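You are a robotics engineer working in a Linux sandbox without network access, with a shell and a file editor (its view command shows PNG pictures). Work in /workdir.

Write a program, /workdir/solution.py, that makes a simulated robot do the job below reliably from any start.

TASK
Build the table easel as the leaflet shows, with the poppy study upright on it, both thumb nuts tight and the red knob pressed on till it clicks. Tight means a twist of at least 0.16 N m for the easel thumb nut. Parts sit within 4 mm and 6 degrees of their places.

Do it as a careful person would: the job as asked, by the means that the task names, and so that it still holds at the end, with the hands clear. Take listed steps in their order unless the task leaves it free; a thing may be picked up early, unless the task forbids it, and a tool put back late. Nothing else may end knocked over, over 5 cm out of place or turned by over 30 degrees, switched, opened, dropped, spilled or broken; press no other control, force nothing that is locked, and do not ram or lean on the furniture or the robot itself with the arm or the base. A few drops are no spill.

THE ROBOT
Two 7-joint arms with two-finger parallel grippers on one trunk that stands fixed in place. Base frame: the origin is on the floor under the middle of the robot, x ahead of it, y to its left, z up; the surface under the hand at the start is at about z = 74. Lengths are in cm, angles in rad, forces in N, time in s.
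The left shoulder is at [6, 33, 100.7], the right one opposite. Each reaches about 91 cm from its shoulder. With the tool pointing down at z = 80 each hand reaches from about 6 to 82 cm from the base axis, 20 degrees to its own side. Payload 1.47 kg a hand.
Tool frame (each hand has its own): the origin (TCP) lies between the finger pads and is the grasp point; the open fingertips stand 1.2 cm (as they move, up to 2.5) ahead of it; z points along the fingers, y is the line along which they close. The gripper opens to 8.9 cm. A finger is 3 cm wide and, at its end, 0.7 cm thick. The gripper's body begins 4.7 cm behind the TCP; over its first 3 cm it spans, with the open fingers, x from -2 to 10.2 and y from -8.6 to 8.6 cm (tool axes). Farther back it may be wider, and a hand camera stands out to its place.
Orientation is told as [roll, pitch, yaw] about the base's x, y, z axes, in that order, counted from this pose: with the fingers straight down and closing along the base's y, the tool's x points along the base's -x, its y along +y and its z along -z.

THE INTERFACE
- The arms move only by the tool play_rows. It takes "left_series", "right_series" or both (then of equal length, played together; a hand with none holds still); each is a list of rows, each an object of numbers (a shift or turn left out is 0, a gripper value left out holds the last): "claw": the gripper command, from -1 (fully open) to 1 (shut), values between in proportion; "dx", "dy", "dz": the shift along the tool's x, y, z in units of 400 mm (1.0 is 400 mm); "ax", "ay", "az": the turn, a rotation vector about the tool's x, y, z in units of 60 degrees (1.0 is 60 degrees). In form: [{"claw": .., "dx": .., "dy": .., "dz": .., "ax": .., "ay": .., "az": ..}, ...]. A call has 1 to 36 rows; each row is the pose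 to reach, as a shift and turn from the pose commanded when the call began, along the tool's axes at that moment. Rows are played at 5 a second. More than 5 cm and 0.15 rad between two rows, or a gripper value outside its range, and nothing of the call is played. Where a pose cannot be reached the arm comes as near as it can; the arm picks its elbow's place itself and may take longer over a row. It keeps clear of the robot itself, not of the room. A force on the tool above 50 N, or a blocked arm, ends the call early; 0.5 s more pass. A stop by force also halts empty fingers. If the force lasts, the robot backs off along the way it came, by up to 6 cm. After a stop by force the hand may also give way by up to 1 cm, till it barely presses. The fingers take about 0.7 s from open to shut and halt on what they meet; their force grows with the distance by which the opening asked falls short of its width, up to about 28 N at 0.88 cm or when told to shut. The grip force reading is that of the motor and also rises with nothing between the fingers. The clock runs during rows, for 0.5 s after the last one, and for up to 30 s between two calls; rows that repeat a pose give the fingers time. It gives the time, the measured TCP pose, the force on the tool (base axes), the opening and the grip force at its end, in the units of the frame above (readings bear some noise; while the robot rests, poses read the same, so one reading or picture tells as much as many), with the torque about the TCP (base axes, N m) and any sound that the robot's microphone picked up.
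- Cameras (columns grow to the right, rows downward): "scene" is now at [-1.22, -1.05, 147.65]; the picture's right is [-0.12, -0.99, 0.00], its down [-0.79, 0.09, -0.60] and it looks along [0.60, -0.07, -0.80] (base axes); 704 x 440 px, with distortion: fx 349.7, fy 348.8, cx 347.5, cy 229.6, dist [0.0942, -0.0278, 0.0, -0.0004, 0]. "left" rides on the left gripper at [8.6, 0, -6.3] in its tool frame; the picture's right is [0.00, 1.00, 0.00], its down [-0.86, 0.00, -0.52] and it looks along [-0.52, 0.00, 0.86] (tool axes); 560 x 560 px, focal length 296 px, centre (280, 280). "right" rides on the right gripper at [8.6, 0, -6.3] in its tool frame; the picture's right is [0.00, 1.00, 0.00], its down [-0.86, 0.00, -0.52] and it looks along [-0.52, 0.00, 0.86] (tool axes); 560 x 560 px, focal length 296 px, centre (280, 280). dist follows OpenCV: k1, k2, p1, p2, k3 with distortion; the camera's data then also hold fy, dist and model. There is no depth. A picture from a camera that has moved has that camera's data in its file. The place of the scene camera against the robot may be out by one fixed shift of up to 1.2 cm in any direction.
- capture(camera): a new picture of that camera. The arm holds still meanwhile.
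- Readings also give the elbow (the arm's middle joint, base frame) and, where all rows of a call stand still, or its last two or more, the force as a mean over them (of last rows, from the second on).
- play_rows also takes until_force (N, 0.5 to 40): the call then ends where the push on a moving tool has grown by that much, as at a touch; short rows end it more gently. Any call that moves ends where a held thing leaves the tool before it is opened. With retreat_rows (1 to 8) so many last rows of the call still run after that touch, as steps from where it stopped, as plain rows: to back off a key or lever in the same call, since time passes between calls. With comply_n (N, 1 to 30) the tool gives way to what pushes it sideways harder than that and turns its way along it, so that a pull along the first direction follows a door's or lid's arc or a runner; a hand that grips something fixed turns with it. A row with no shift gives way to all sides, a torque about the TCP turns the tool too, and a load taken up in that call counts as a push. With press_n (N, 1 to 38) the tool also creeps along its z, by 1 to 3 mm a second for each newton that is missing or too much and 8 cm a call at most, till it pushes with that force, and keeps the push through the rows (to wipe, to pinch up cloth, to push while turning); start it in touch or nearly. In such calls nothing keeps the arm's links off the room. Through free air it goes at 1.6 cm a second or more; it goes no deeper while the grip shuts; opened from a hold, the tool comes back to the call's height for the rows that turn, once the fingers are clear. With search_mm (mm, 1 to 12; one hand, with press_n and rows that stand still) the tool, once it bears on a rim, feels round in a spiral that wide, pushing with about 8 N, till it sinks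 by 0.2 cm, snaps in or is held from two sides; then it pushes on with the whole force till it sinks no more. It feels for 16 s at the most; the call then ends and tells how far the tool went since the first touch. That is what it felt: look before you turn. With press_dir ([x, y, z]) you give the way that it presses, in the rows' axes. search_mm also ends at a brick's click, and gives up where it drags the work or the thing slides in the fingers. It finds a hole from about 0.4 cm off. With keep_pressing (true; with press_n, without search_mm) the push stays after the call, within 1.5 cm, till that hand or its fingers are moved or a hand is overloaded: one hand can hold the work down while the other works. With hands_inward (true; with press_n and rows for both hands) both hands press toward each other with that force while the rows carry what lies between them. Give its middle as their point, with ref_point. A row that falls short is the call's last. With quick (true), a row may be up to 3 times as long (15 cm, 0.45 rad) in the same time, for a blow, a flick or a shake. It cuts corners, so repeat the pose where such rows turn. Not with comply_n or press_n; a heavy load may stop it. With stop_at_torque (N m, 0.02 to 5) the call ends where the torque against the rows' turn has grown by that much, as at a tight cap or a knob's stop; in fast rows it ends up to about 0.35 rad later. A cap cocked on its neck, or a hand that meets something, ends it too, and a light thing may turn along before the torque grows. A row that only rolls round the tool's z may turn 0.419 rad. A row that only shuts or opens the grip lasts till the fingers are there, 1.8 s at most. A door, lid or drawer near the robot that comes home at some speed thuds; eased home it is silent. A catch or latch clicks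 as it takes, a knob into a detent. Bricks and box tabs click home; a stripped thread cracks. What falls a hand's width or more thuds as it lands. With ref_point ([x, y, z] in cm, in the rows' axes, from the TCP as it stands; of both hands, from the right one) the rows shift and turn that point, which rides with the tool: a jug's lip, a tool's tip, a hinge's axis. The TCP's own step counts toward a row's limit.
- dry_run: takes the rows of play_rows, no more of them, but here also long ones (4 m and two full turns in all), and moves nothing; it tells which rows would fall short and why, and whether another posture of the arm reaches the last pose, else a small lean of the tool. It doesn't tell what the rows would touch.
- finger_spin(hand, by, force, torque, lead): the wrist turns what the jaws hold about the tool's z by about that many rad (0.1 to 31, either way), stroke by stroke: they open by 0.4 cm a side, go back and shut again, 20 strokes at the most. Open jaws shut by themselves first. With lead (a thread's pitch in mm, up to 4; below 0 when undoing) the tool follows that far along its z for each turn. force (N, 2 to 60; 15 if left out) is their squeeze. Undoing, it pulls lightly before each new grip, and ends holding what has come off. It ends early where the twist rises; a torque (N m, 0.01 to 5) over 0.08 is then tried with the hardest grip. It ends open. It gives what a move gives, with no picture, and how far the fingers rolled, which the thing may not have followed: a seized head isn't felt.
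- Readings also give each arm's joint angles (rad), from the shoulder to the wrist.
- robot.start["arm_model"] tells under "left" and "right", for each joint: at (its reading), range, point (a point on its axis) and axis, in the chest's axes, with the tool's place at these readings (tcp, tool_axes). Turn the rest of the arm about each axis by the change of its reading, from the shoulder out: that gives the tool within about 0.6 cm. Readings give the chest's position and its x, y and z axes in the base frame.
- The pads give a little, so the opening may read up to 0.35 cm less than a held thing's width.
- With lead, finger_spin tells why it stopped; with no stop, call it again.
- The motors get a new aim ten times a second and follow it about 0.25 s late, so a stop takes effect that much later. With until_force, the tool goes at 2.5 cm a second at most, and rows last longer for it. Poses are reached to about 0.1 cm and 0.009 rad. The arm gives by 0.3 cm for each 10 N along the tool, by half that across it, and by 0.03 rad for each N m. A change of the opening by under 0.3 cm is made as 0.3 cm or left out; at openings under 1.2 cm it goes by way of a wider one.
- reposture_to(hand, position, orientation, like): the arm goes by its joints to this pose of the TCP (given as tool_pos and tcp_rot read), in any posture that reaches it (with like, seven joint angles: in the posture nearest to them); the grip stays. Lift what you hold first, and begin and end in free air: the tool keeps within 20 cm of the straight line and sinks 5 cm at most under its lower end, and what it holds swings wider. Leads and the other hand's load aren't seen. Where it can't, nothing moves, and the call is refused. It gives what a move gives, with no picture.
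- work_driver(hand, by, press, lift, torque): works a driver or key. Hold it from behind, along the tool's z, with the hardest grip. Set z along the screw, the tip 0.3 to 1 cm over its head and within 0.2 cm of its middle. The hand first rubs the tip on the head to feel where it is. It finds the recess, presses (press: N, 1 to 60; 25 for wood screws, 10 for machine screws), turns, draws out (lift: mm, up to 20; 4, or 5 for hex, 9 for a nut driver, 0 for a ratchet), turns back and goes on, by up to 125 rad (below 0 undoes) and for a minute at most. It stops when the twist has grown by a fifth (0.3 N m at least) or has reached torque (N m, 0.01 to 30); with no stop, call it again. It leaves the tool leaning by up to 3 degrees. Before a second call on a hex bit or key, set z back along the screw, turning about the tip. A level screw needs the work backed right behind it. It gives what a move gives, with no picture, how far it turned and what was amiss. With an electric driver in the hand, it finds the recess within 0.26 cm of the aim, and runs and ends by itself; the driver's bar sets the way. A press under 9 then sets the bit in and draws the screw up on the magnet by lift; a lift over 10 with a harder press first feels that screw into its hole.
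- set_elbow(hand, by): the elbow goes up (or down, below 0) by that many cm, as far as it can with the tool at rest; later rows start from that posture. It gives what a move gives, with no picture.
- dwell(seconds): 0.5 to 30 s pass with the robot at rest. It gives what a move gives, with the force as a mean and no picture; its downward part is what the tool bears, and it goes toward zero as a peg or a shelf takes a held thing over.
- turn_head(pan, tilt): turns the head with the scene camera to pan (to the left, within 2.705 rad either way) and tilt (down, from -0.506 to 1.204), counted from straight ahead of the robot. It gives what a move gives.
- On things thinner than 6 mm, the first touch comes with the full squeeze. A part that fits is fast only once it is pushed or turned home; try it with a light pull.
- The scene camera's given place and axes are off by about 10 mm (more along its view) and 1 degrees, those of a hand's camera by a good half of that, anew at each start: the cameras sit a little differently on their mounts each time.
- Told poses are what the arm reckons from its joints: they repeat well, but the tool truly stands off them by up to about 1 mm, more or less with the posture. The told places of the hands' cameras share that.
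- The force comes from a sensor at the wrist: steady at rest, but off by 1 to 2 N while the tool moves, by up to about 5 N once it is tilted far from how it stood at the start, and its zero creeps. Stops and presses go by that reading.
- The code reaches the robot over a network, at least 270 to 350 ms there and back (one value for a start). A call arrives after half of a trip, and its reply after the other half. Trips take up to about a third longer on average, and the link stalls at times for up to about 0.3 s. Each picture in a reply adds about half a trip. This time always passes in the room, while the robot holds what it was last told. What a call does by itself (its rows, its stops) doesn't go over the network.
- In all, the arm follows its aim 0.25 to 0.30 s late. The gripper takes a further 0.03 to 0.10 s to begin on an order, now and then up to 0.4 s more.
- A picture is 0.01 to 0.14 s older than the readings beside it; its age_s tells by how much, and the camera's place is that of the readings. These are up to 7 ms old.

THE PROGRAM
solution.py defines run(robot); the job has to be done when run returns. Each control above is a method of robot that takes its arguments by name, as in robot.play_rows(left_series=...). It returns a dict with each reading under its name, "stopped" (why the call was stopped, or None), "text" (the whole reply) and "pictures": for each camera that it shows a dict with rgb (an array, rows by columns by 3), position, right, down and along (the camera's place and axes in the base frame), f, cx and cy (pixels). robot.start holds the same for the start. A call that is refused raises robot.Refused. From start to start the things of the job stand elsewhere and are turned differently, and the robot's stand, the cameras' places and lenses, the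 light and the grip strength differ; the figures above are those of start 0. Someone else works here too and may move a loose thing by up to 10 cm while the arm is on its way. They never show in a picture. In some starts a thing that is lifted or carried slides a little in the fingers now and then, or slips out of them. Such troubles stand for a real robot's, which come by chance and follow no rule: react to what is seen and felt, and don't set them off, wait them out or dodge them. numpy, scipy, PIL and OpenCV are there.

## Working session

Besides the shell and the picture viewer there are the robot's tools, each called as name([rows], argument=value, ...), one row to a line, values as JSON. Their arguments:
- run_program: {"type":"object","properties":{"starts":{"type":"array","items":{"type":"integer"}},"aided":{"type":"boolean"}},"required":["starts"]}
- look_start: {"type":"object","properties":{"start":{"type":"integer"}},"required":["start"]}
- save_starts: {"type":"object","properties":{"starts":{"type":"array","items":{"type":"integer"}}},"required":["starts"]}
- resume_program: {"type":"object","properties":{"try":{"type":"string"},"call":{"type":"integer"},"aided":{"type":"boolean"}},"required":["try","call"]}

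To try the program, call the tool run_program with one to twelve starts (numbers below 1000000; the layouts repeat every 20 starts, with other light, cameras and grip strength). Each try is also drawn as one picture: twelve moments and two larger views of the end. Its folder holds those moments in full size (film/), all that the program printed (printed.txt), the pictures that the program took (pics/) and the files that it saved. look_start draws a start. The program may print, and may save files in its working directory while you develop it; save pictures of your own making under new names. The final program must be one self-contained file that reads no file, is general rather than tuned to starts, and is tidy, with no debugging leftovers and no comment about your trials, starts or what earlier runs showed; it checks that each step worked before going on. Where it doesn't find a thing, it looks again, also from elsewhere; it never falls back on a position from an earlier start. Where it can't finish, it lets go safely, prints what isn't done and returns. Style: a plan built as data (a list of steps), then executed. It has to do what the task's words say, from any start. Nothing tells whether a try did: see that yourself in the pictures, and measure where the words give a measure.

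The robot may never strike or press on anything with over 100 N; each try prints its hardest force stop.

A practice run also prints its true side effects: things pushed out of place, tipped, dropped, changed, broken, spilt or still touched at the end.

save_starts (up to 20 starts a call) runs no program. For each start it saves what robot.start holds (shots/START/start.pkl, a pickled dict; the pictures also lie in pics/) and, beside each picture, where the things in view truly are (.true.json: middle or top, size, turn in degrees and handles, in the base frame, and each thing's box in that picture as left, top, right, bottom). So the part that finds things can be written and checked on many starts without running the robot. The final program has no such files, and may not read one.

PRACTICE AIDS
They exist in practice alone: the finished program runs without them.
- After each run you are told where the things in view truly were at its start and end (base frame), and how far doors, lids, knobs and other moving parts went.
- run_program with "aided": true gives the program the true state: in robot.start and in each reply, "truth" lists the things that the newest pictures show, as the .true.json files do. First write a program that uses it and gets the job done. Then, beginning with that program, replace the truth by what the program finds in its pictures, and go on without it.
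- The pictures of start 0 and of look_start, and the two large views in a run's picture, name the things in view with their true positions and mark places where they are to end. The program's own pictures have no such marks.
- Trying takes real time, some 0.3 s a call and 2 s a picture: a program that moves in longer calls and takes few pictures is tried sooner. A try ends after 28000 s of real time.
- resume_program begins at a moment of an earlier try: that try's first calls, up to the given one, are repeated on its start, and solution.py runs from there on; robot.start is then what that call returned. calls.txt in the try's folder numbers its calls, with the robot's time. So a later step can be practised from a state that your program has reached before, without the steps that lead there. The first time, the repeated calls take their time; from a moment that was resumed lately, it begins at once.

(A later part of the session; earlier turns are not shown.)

View /workdir/v/s1.png

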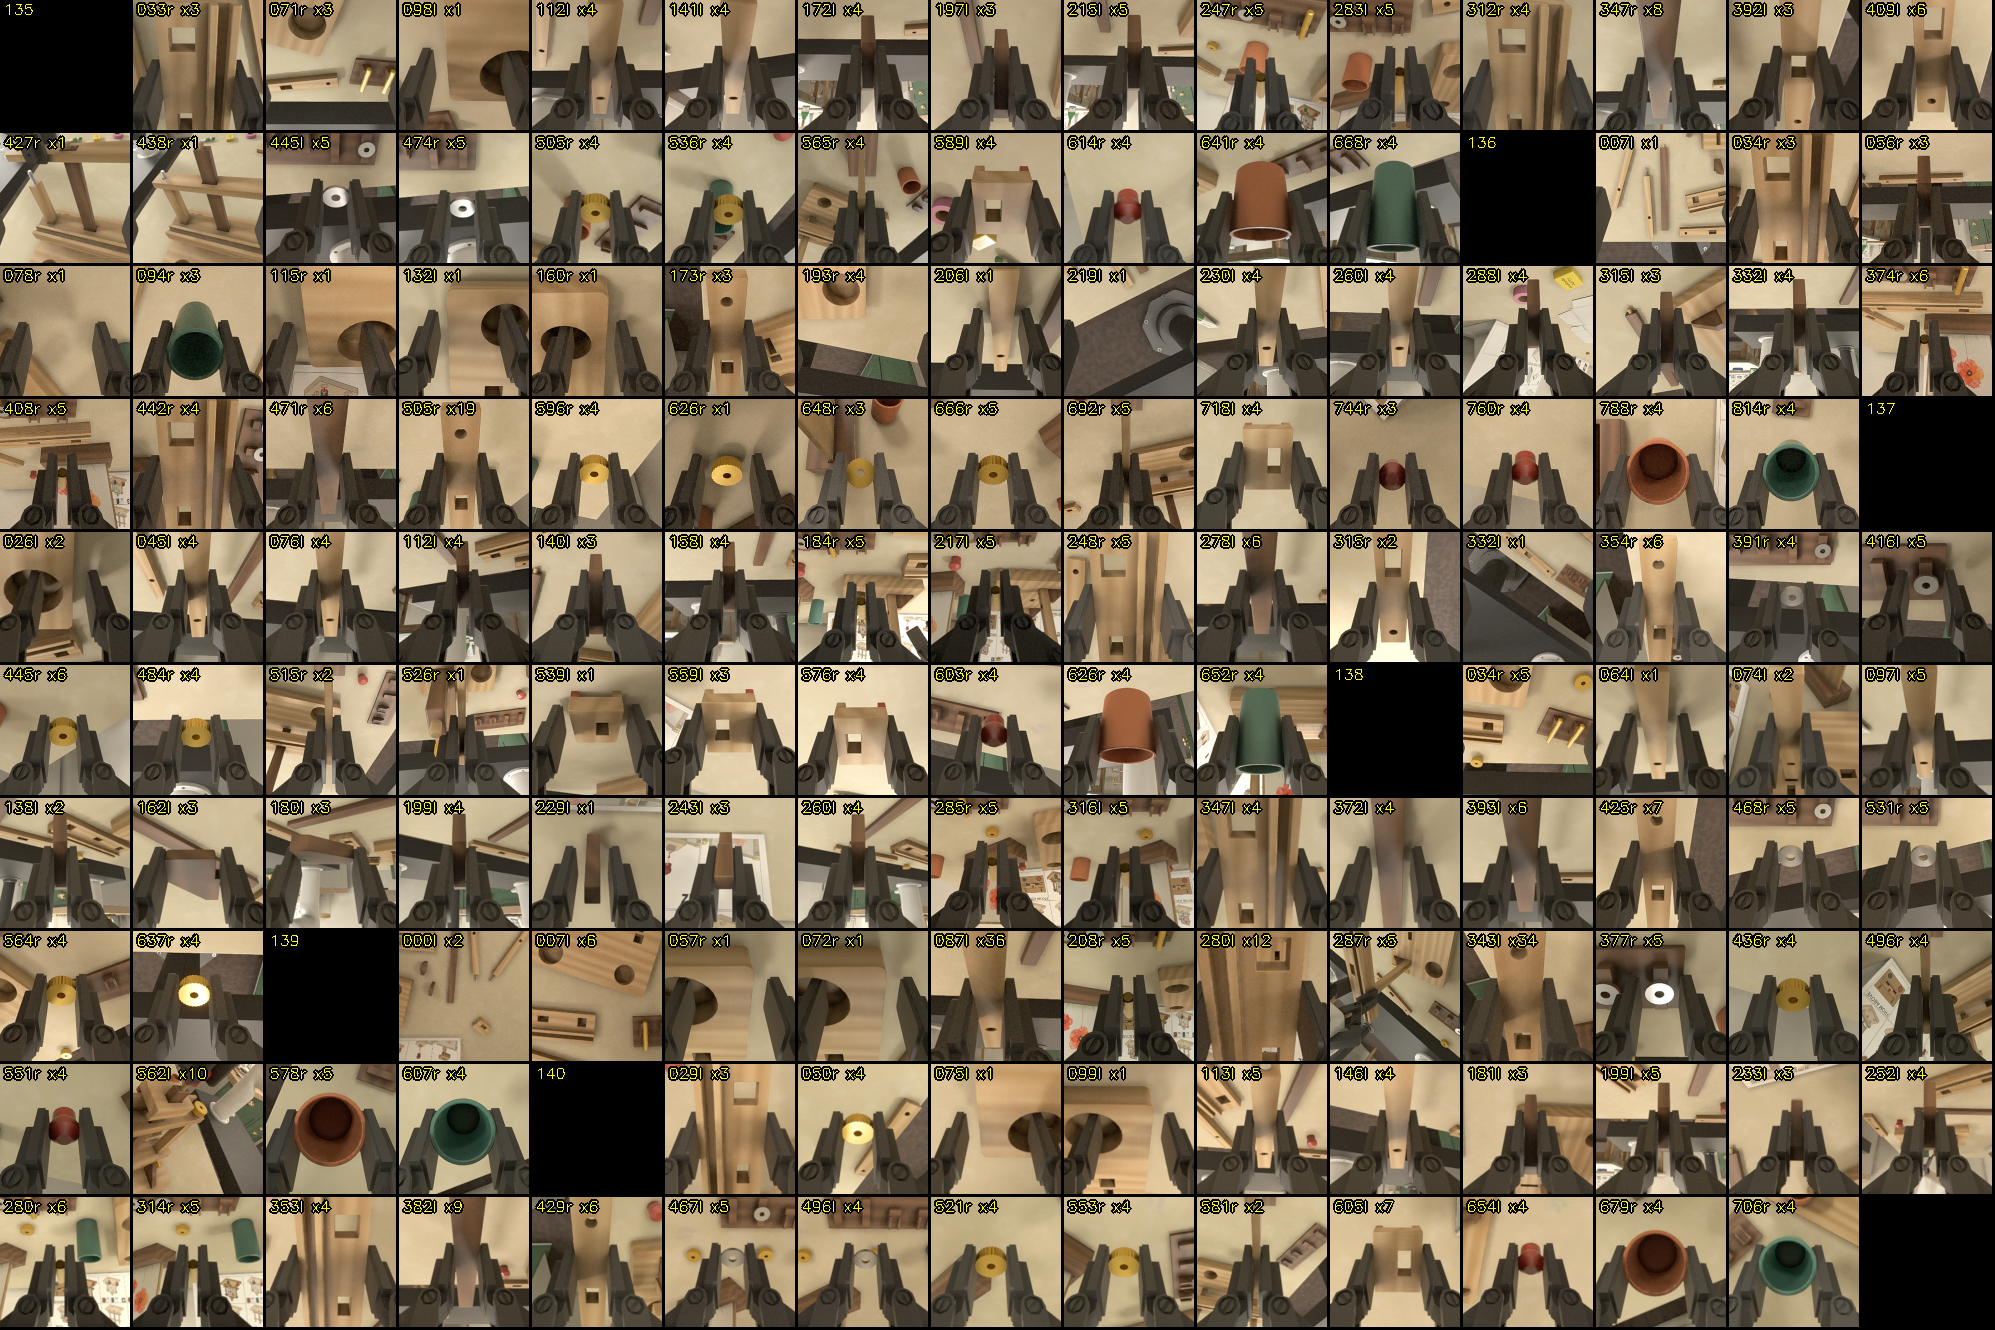

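View /workdir/v/s2.png

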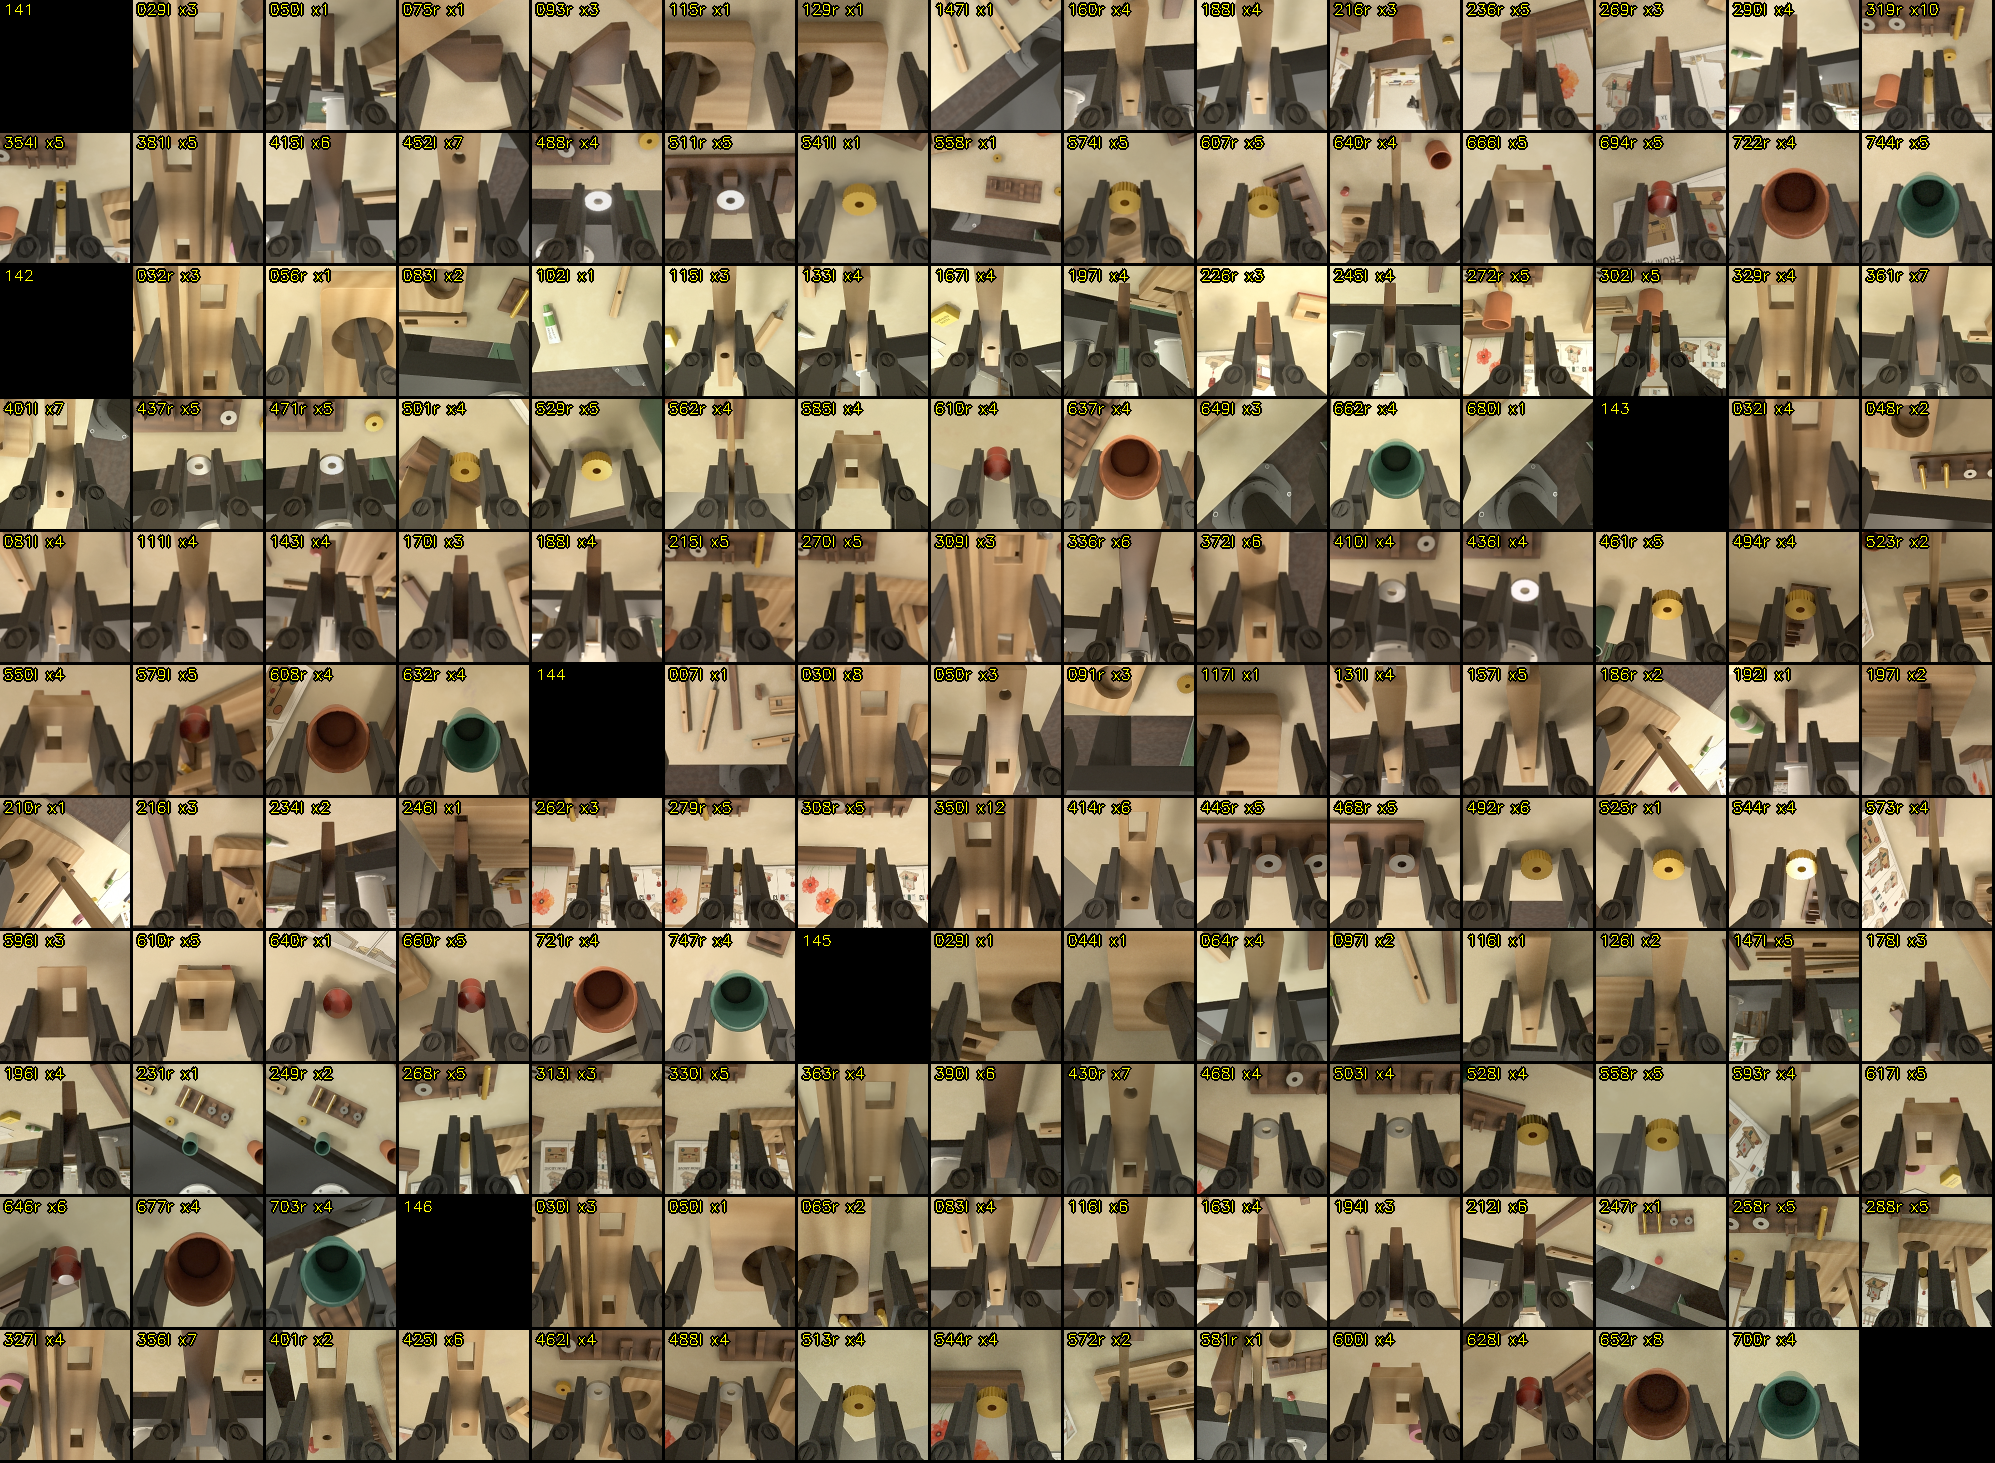

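View /workdir/v/s3.png

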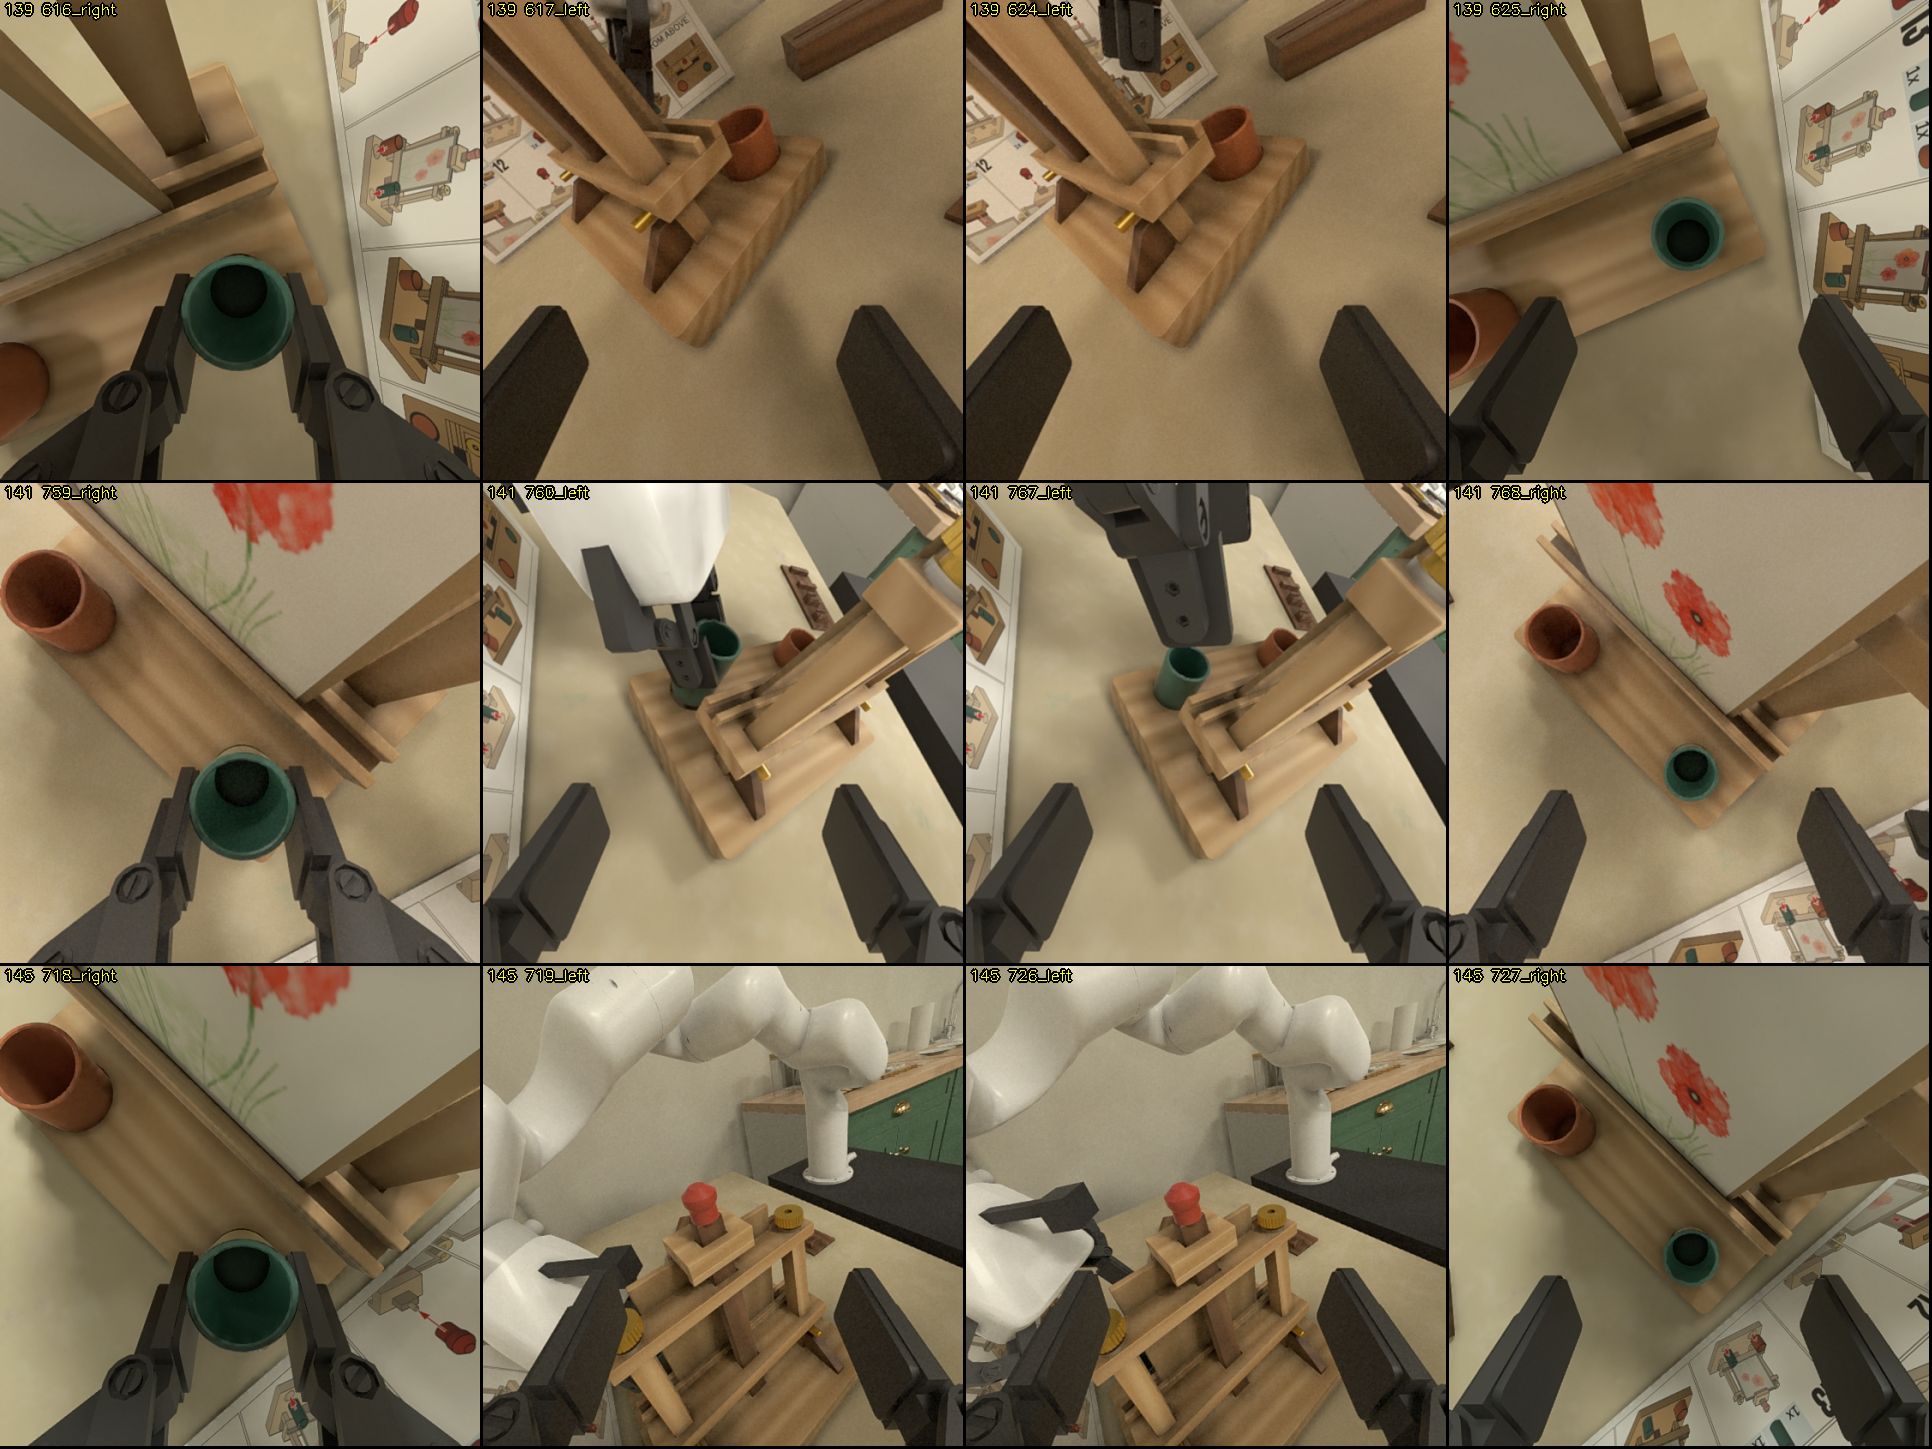

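```bash
cd /workdir; sed -i 's/028_start/031_start/' seq.py; python3 seq.py 136:204:231 136:624:650 137:313:356 137:537:561 138:136:164 138:227:245 141:48:77 141:539:576 143:228:272; cp v/s.png v/s1.png; python3 seq.py 144:523:546 144:638:662 144:352:414 145:205:270 146:399:427 146:650:700 140:603:654 142:401:437 140:382:429; cp v/s.png v/s2.png
```

```text
(no output)
```

View /workdir/v/s1.png

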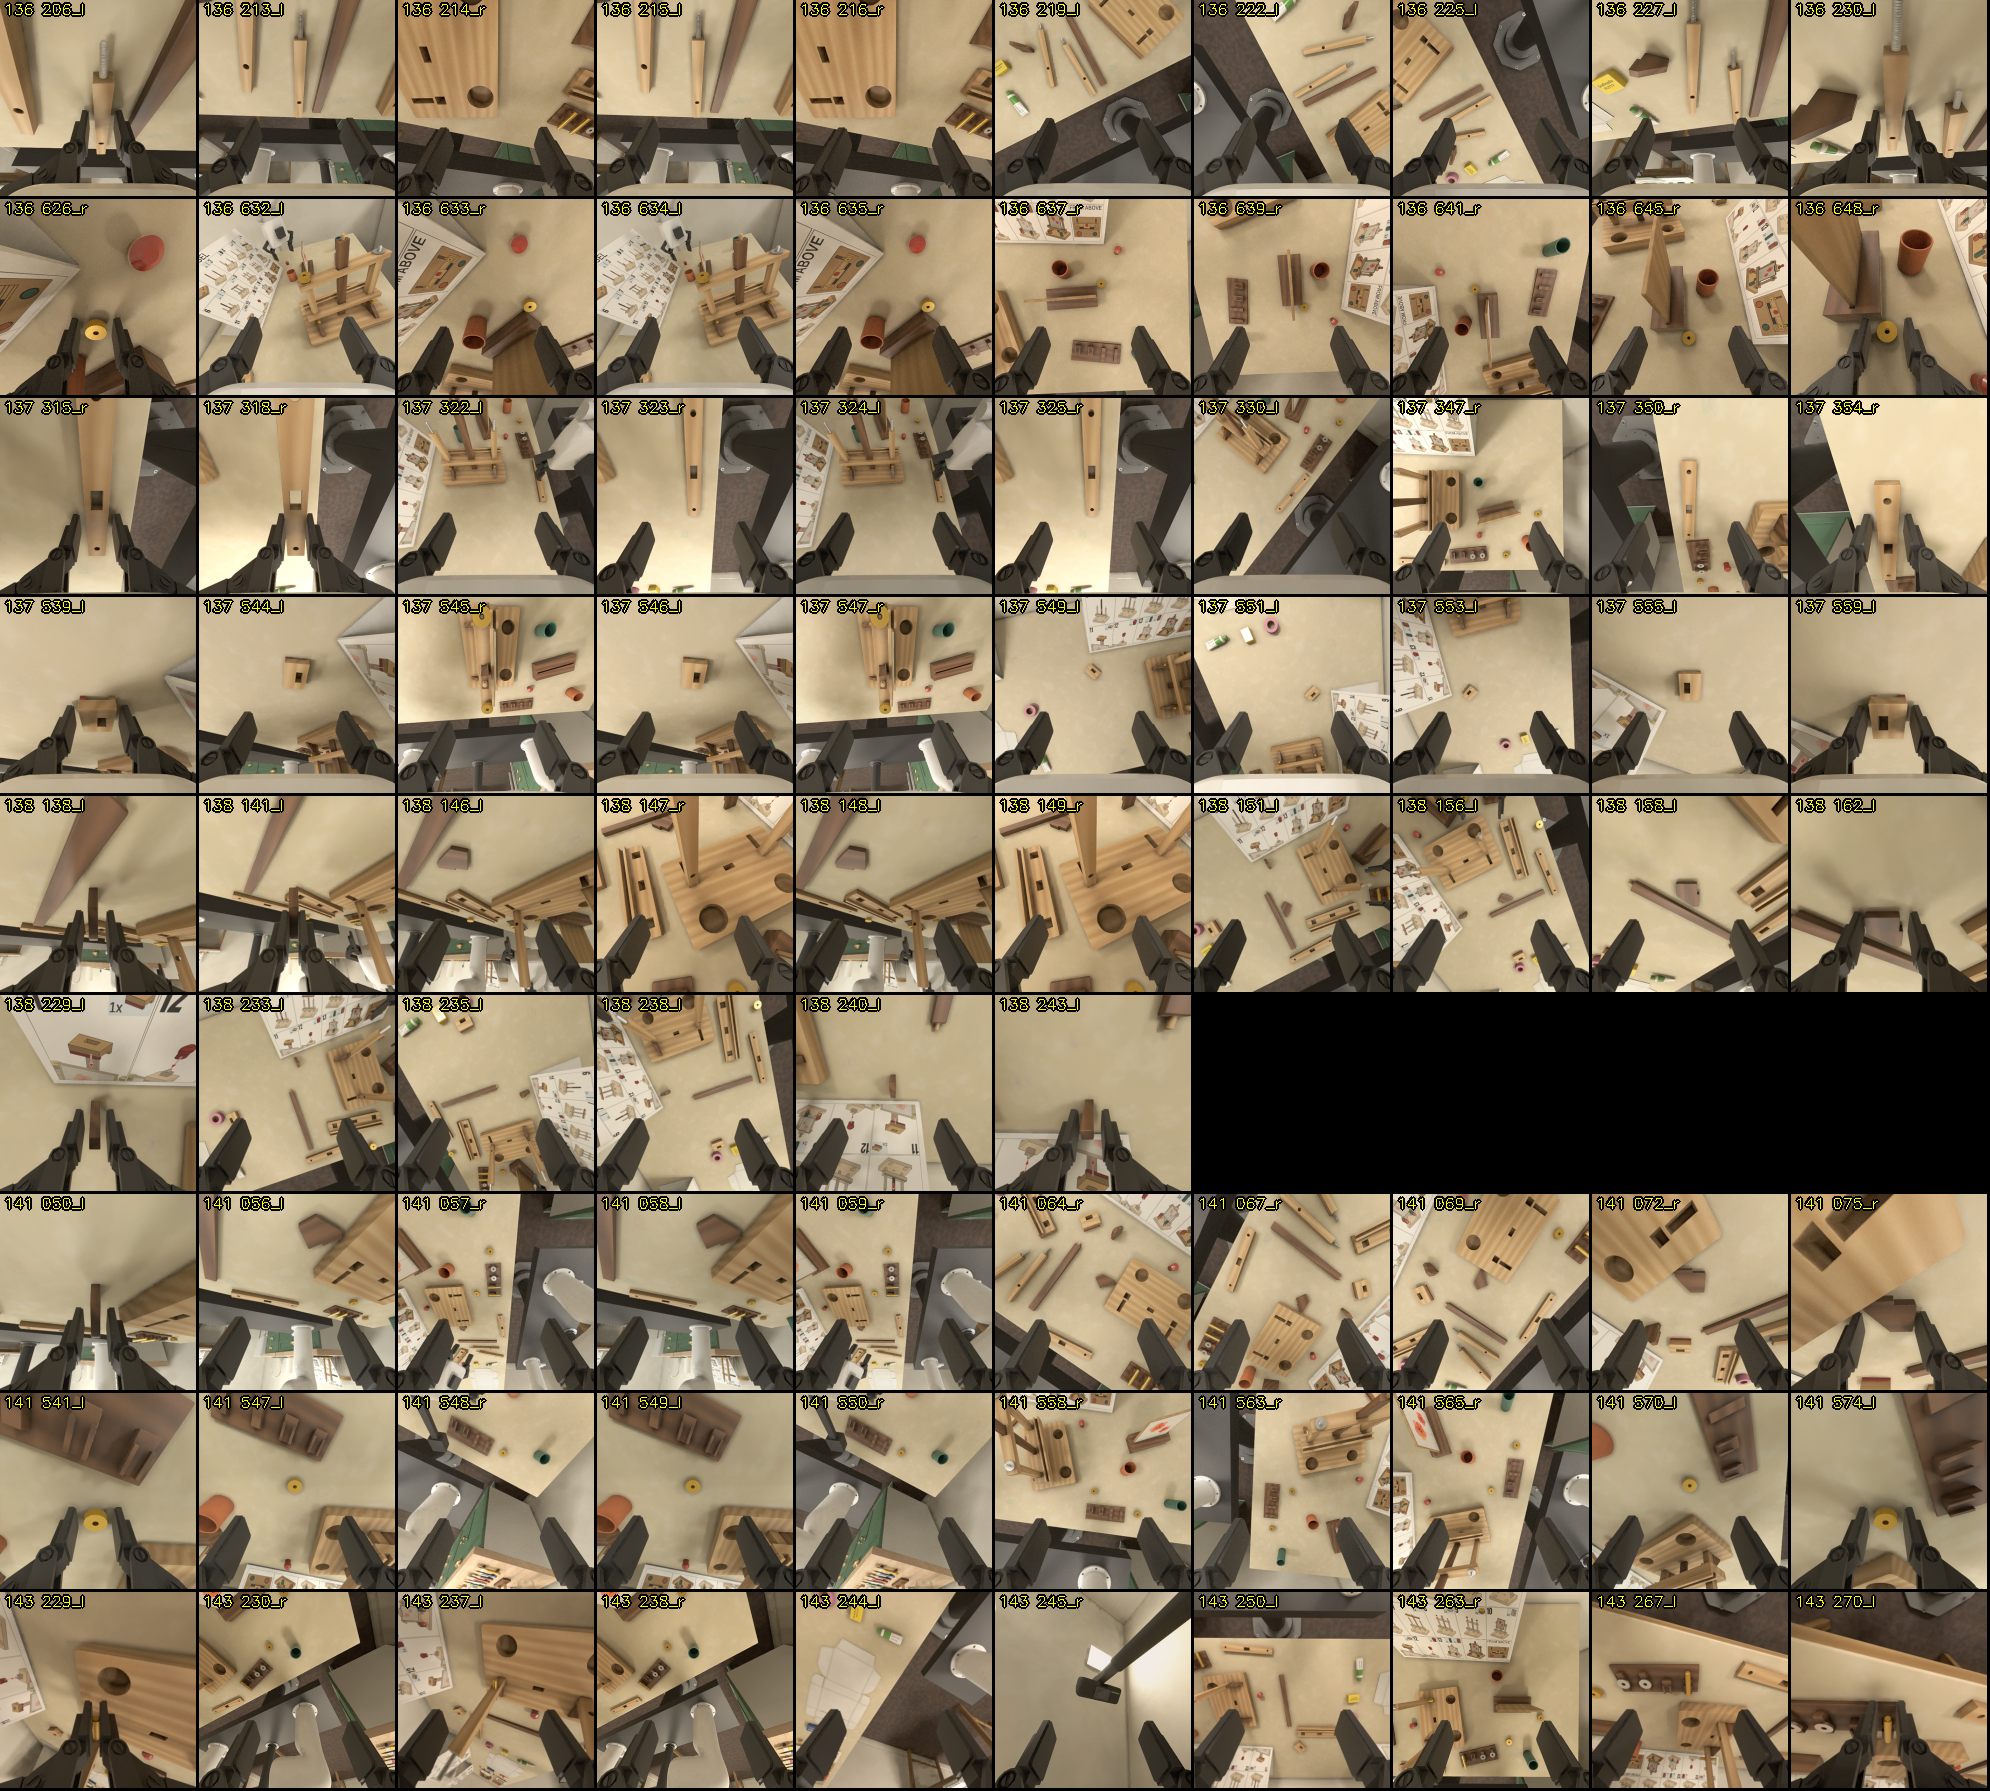

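View /workdir/v/s2.png

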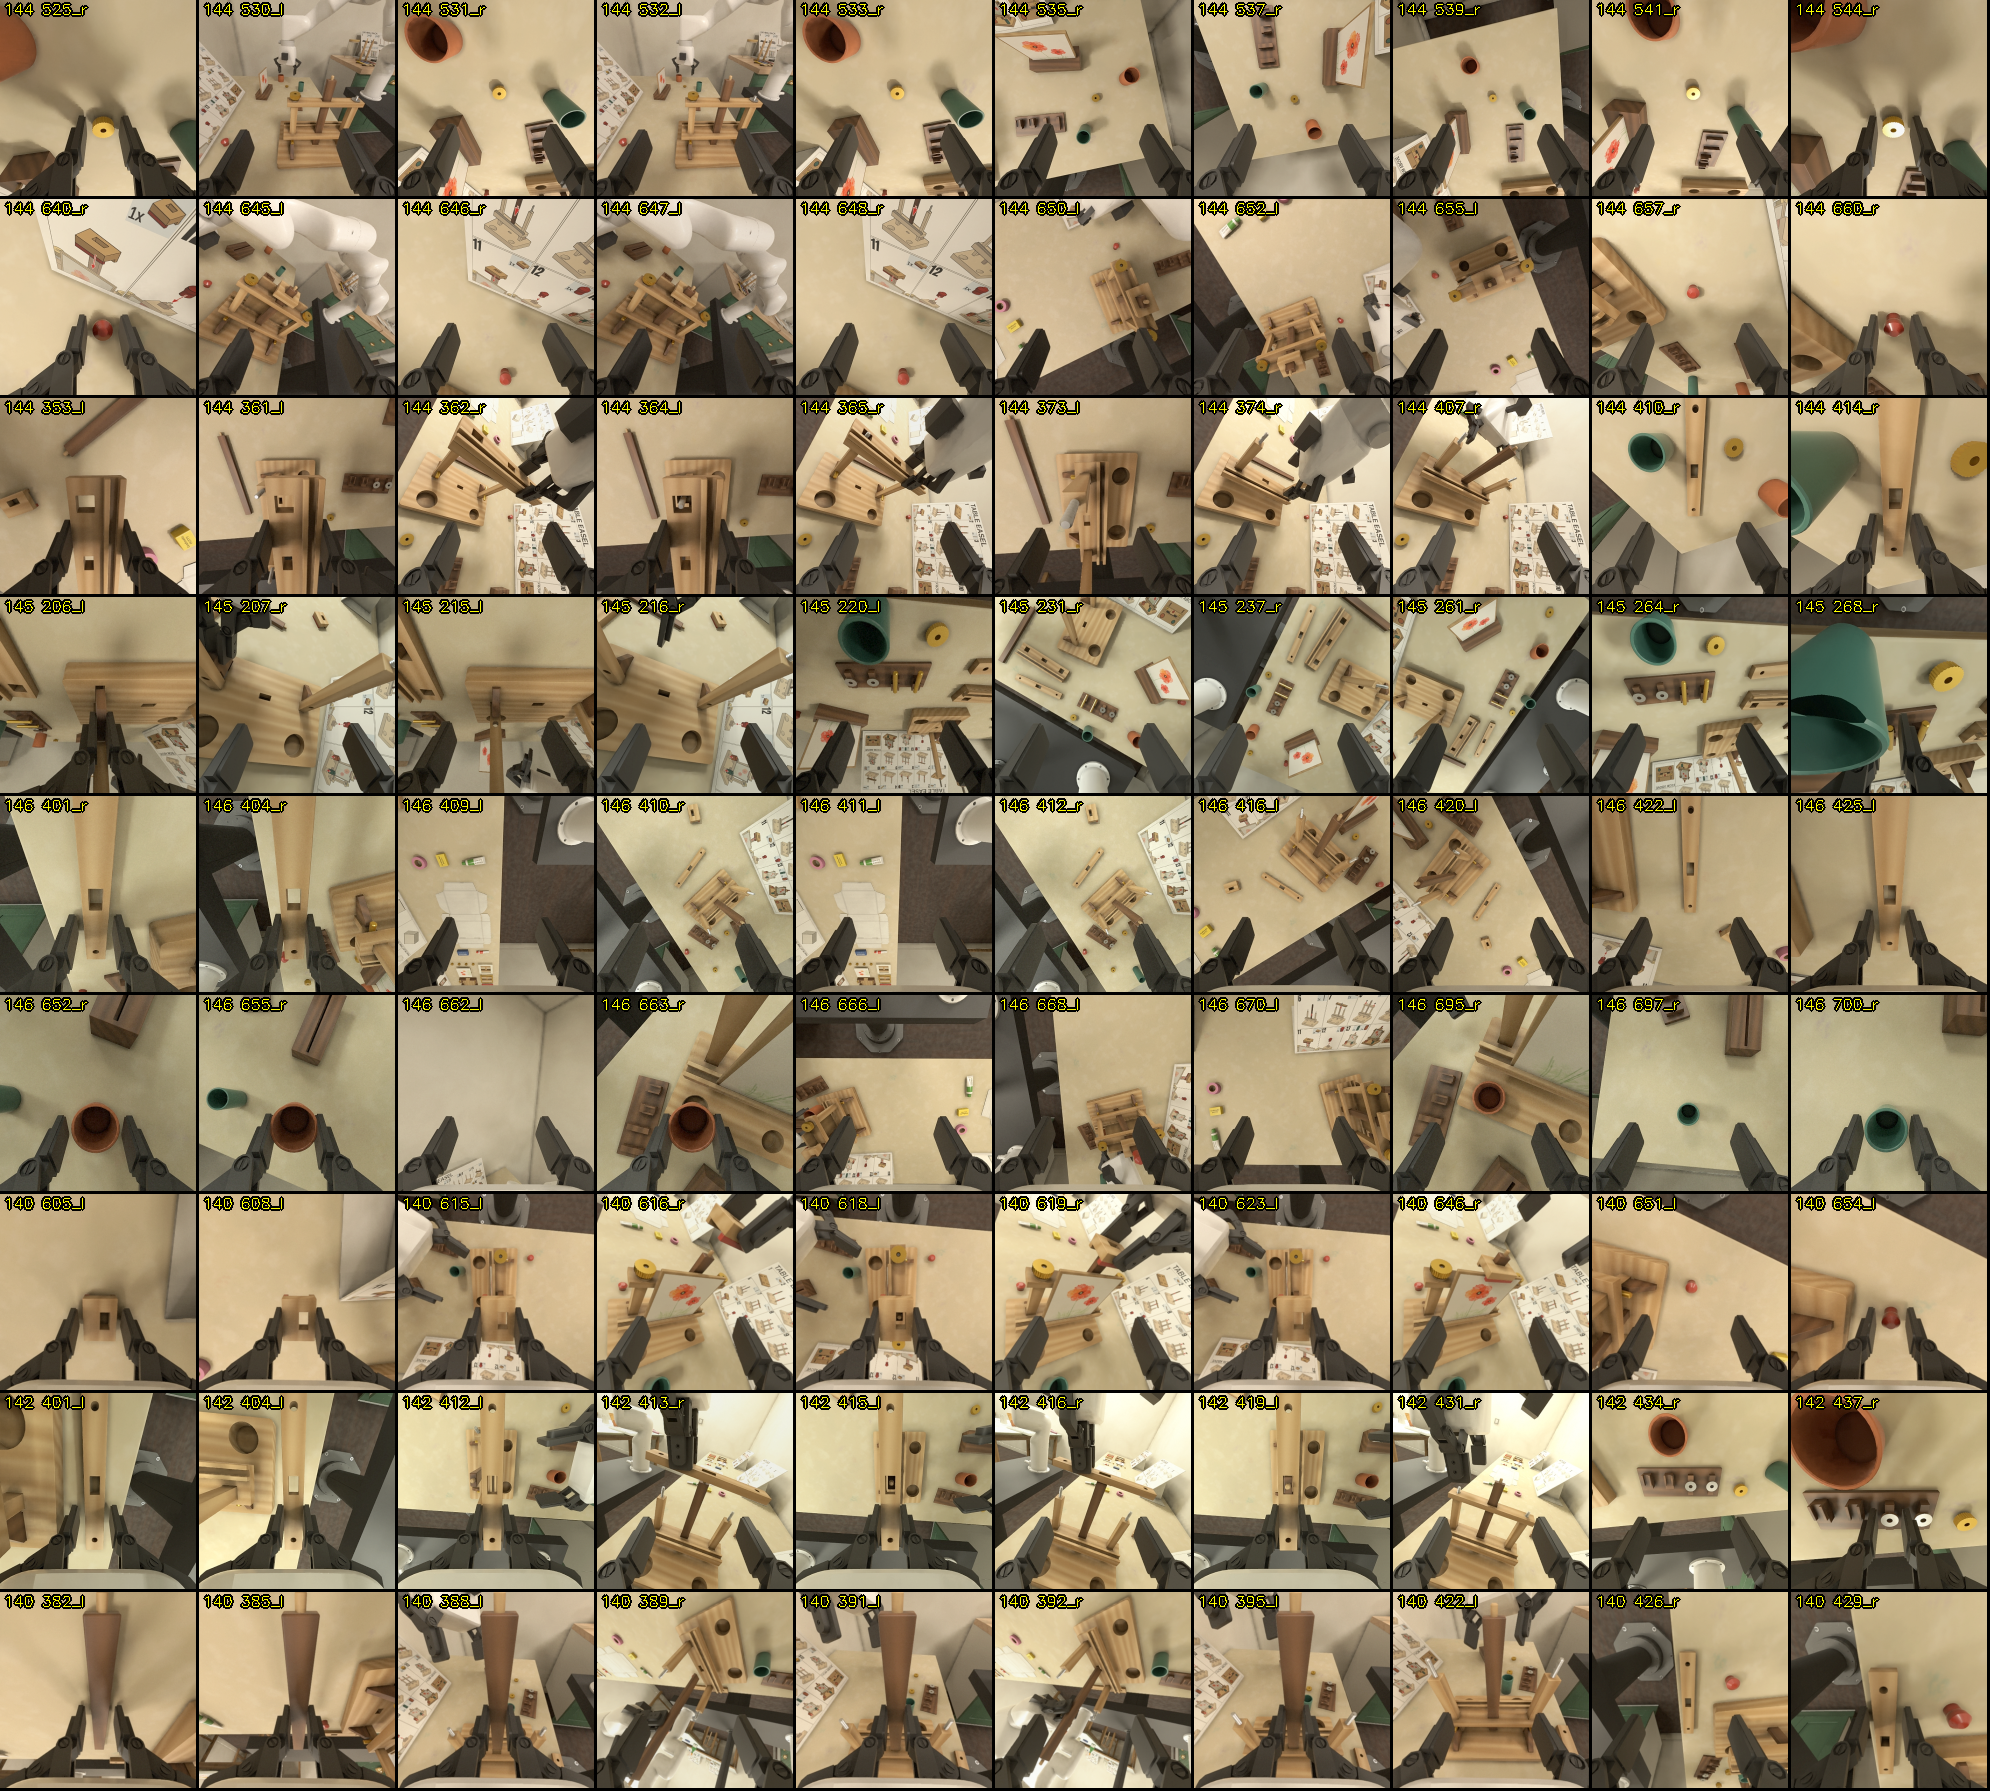

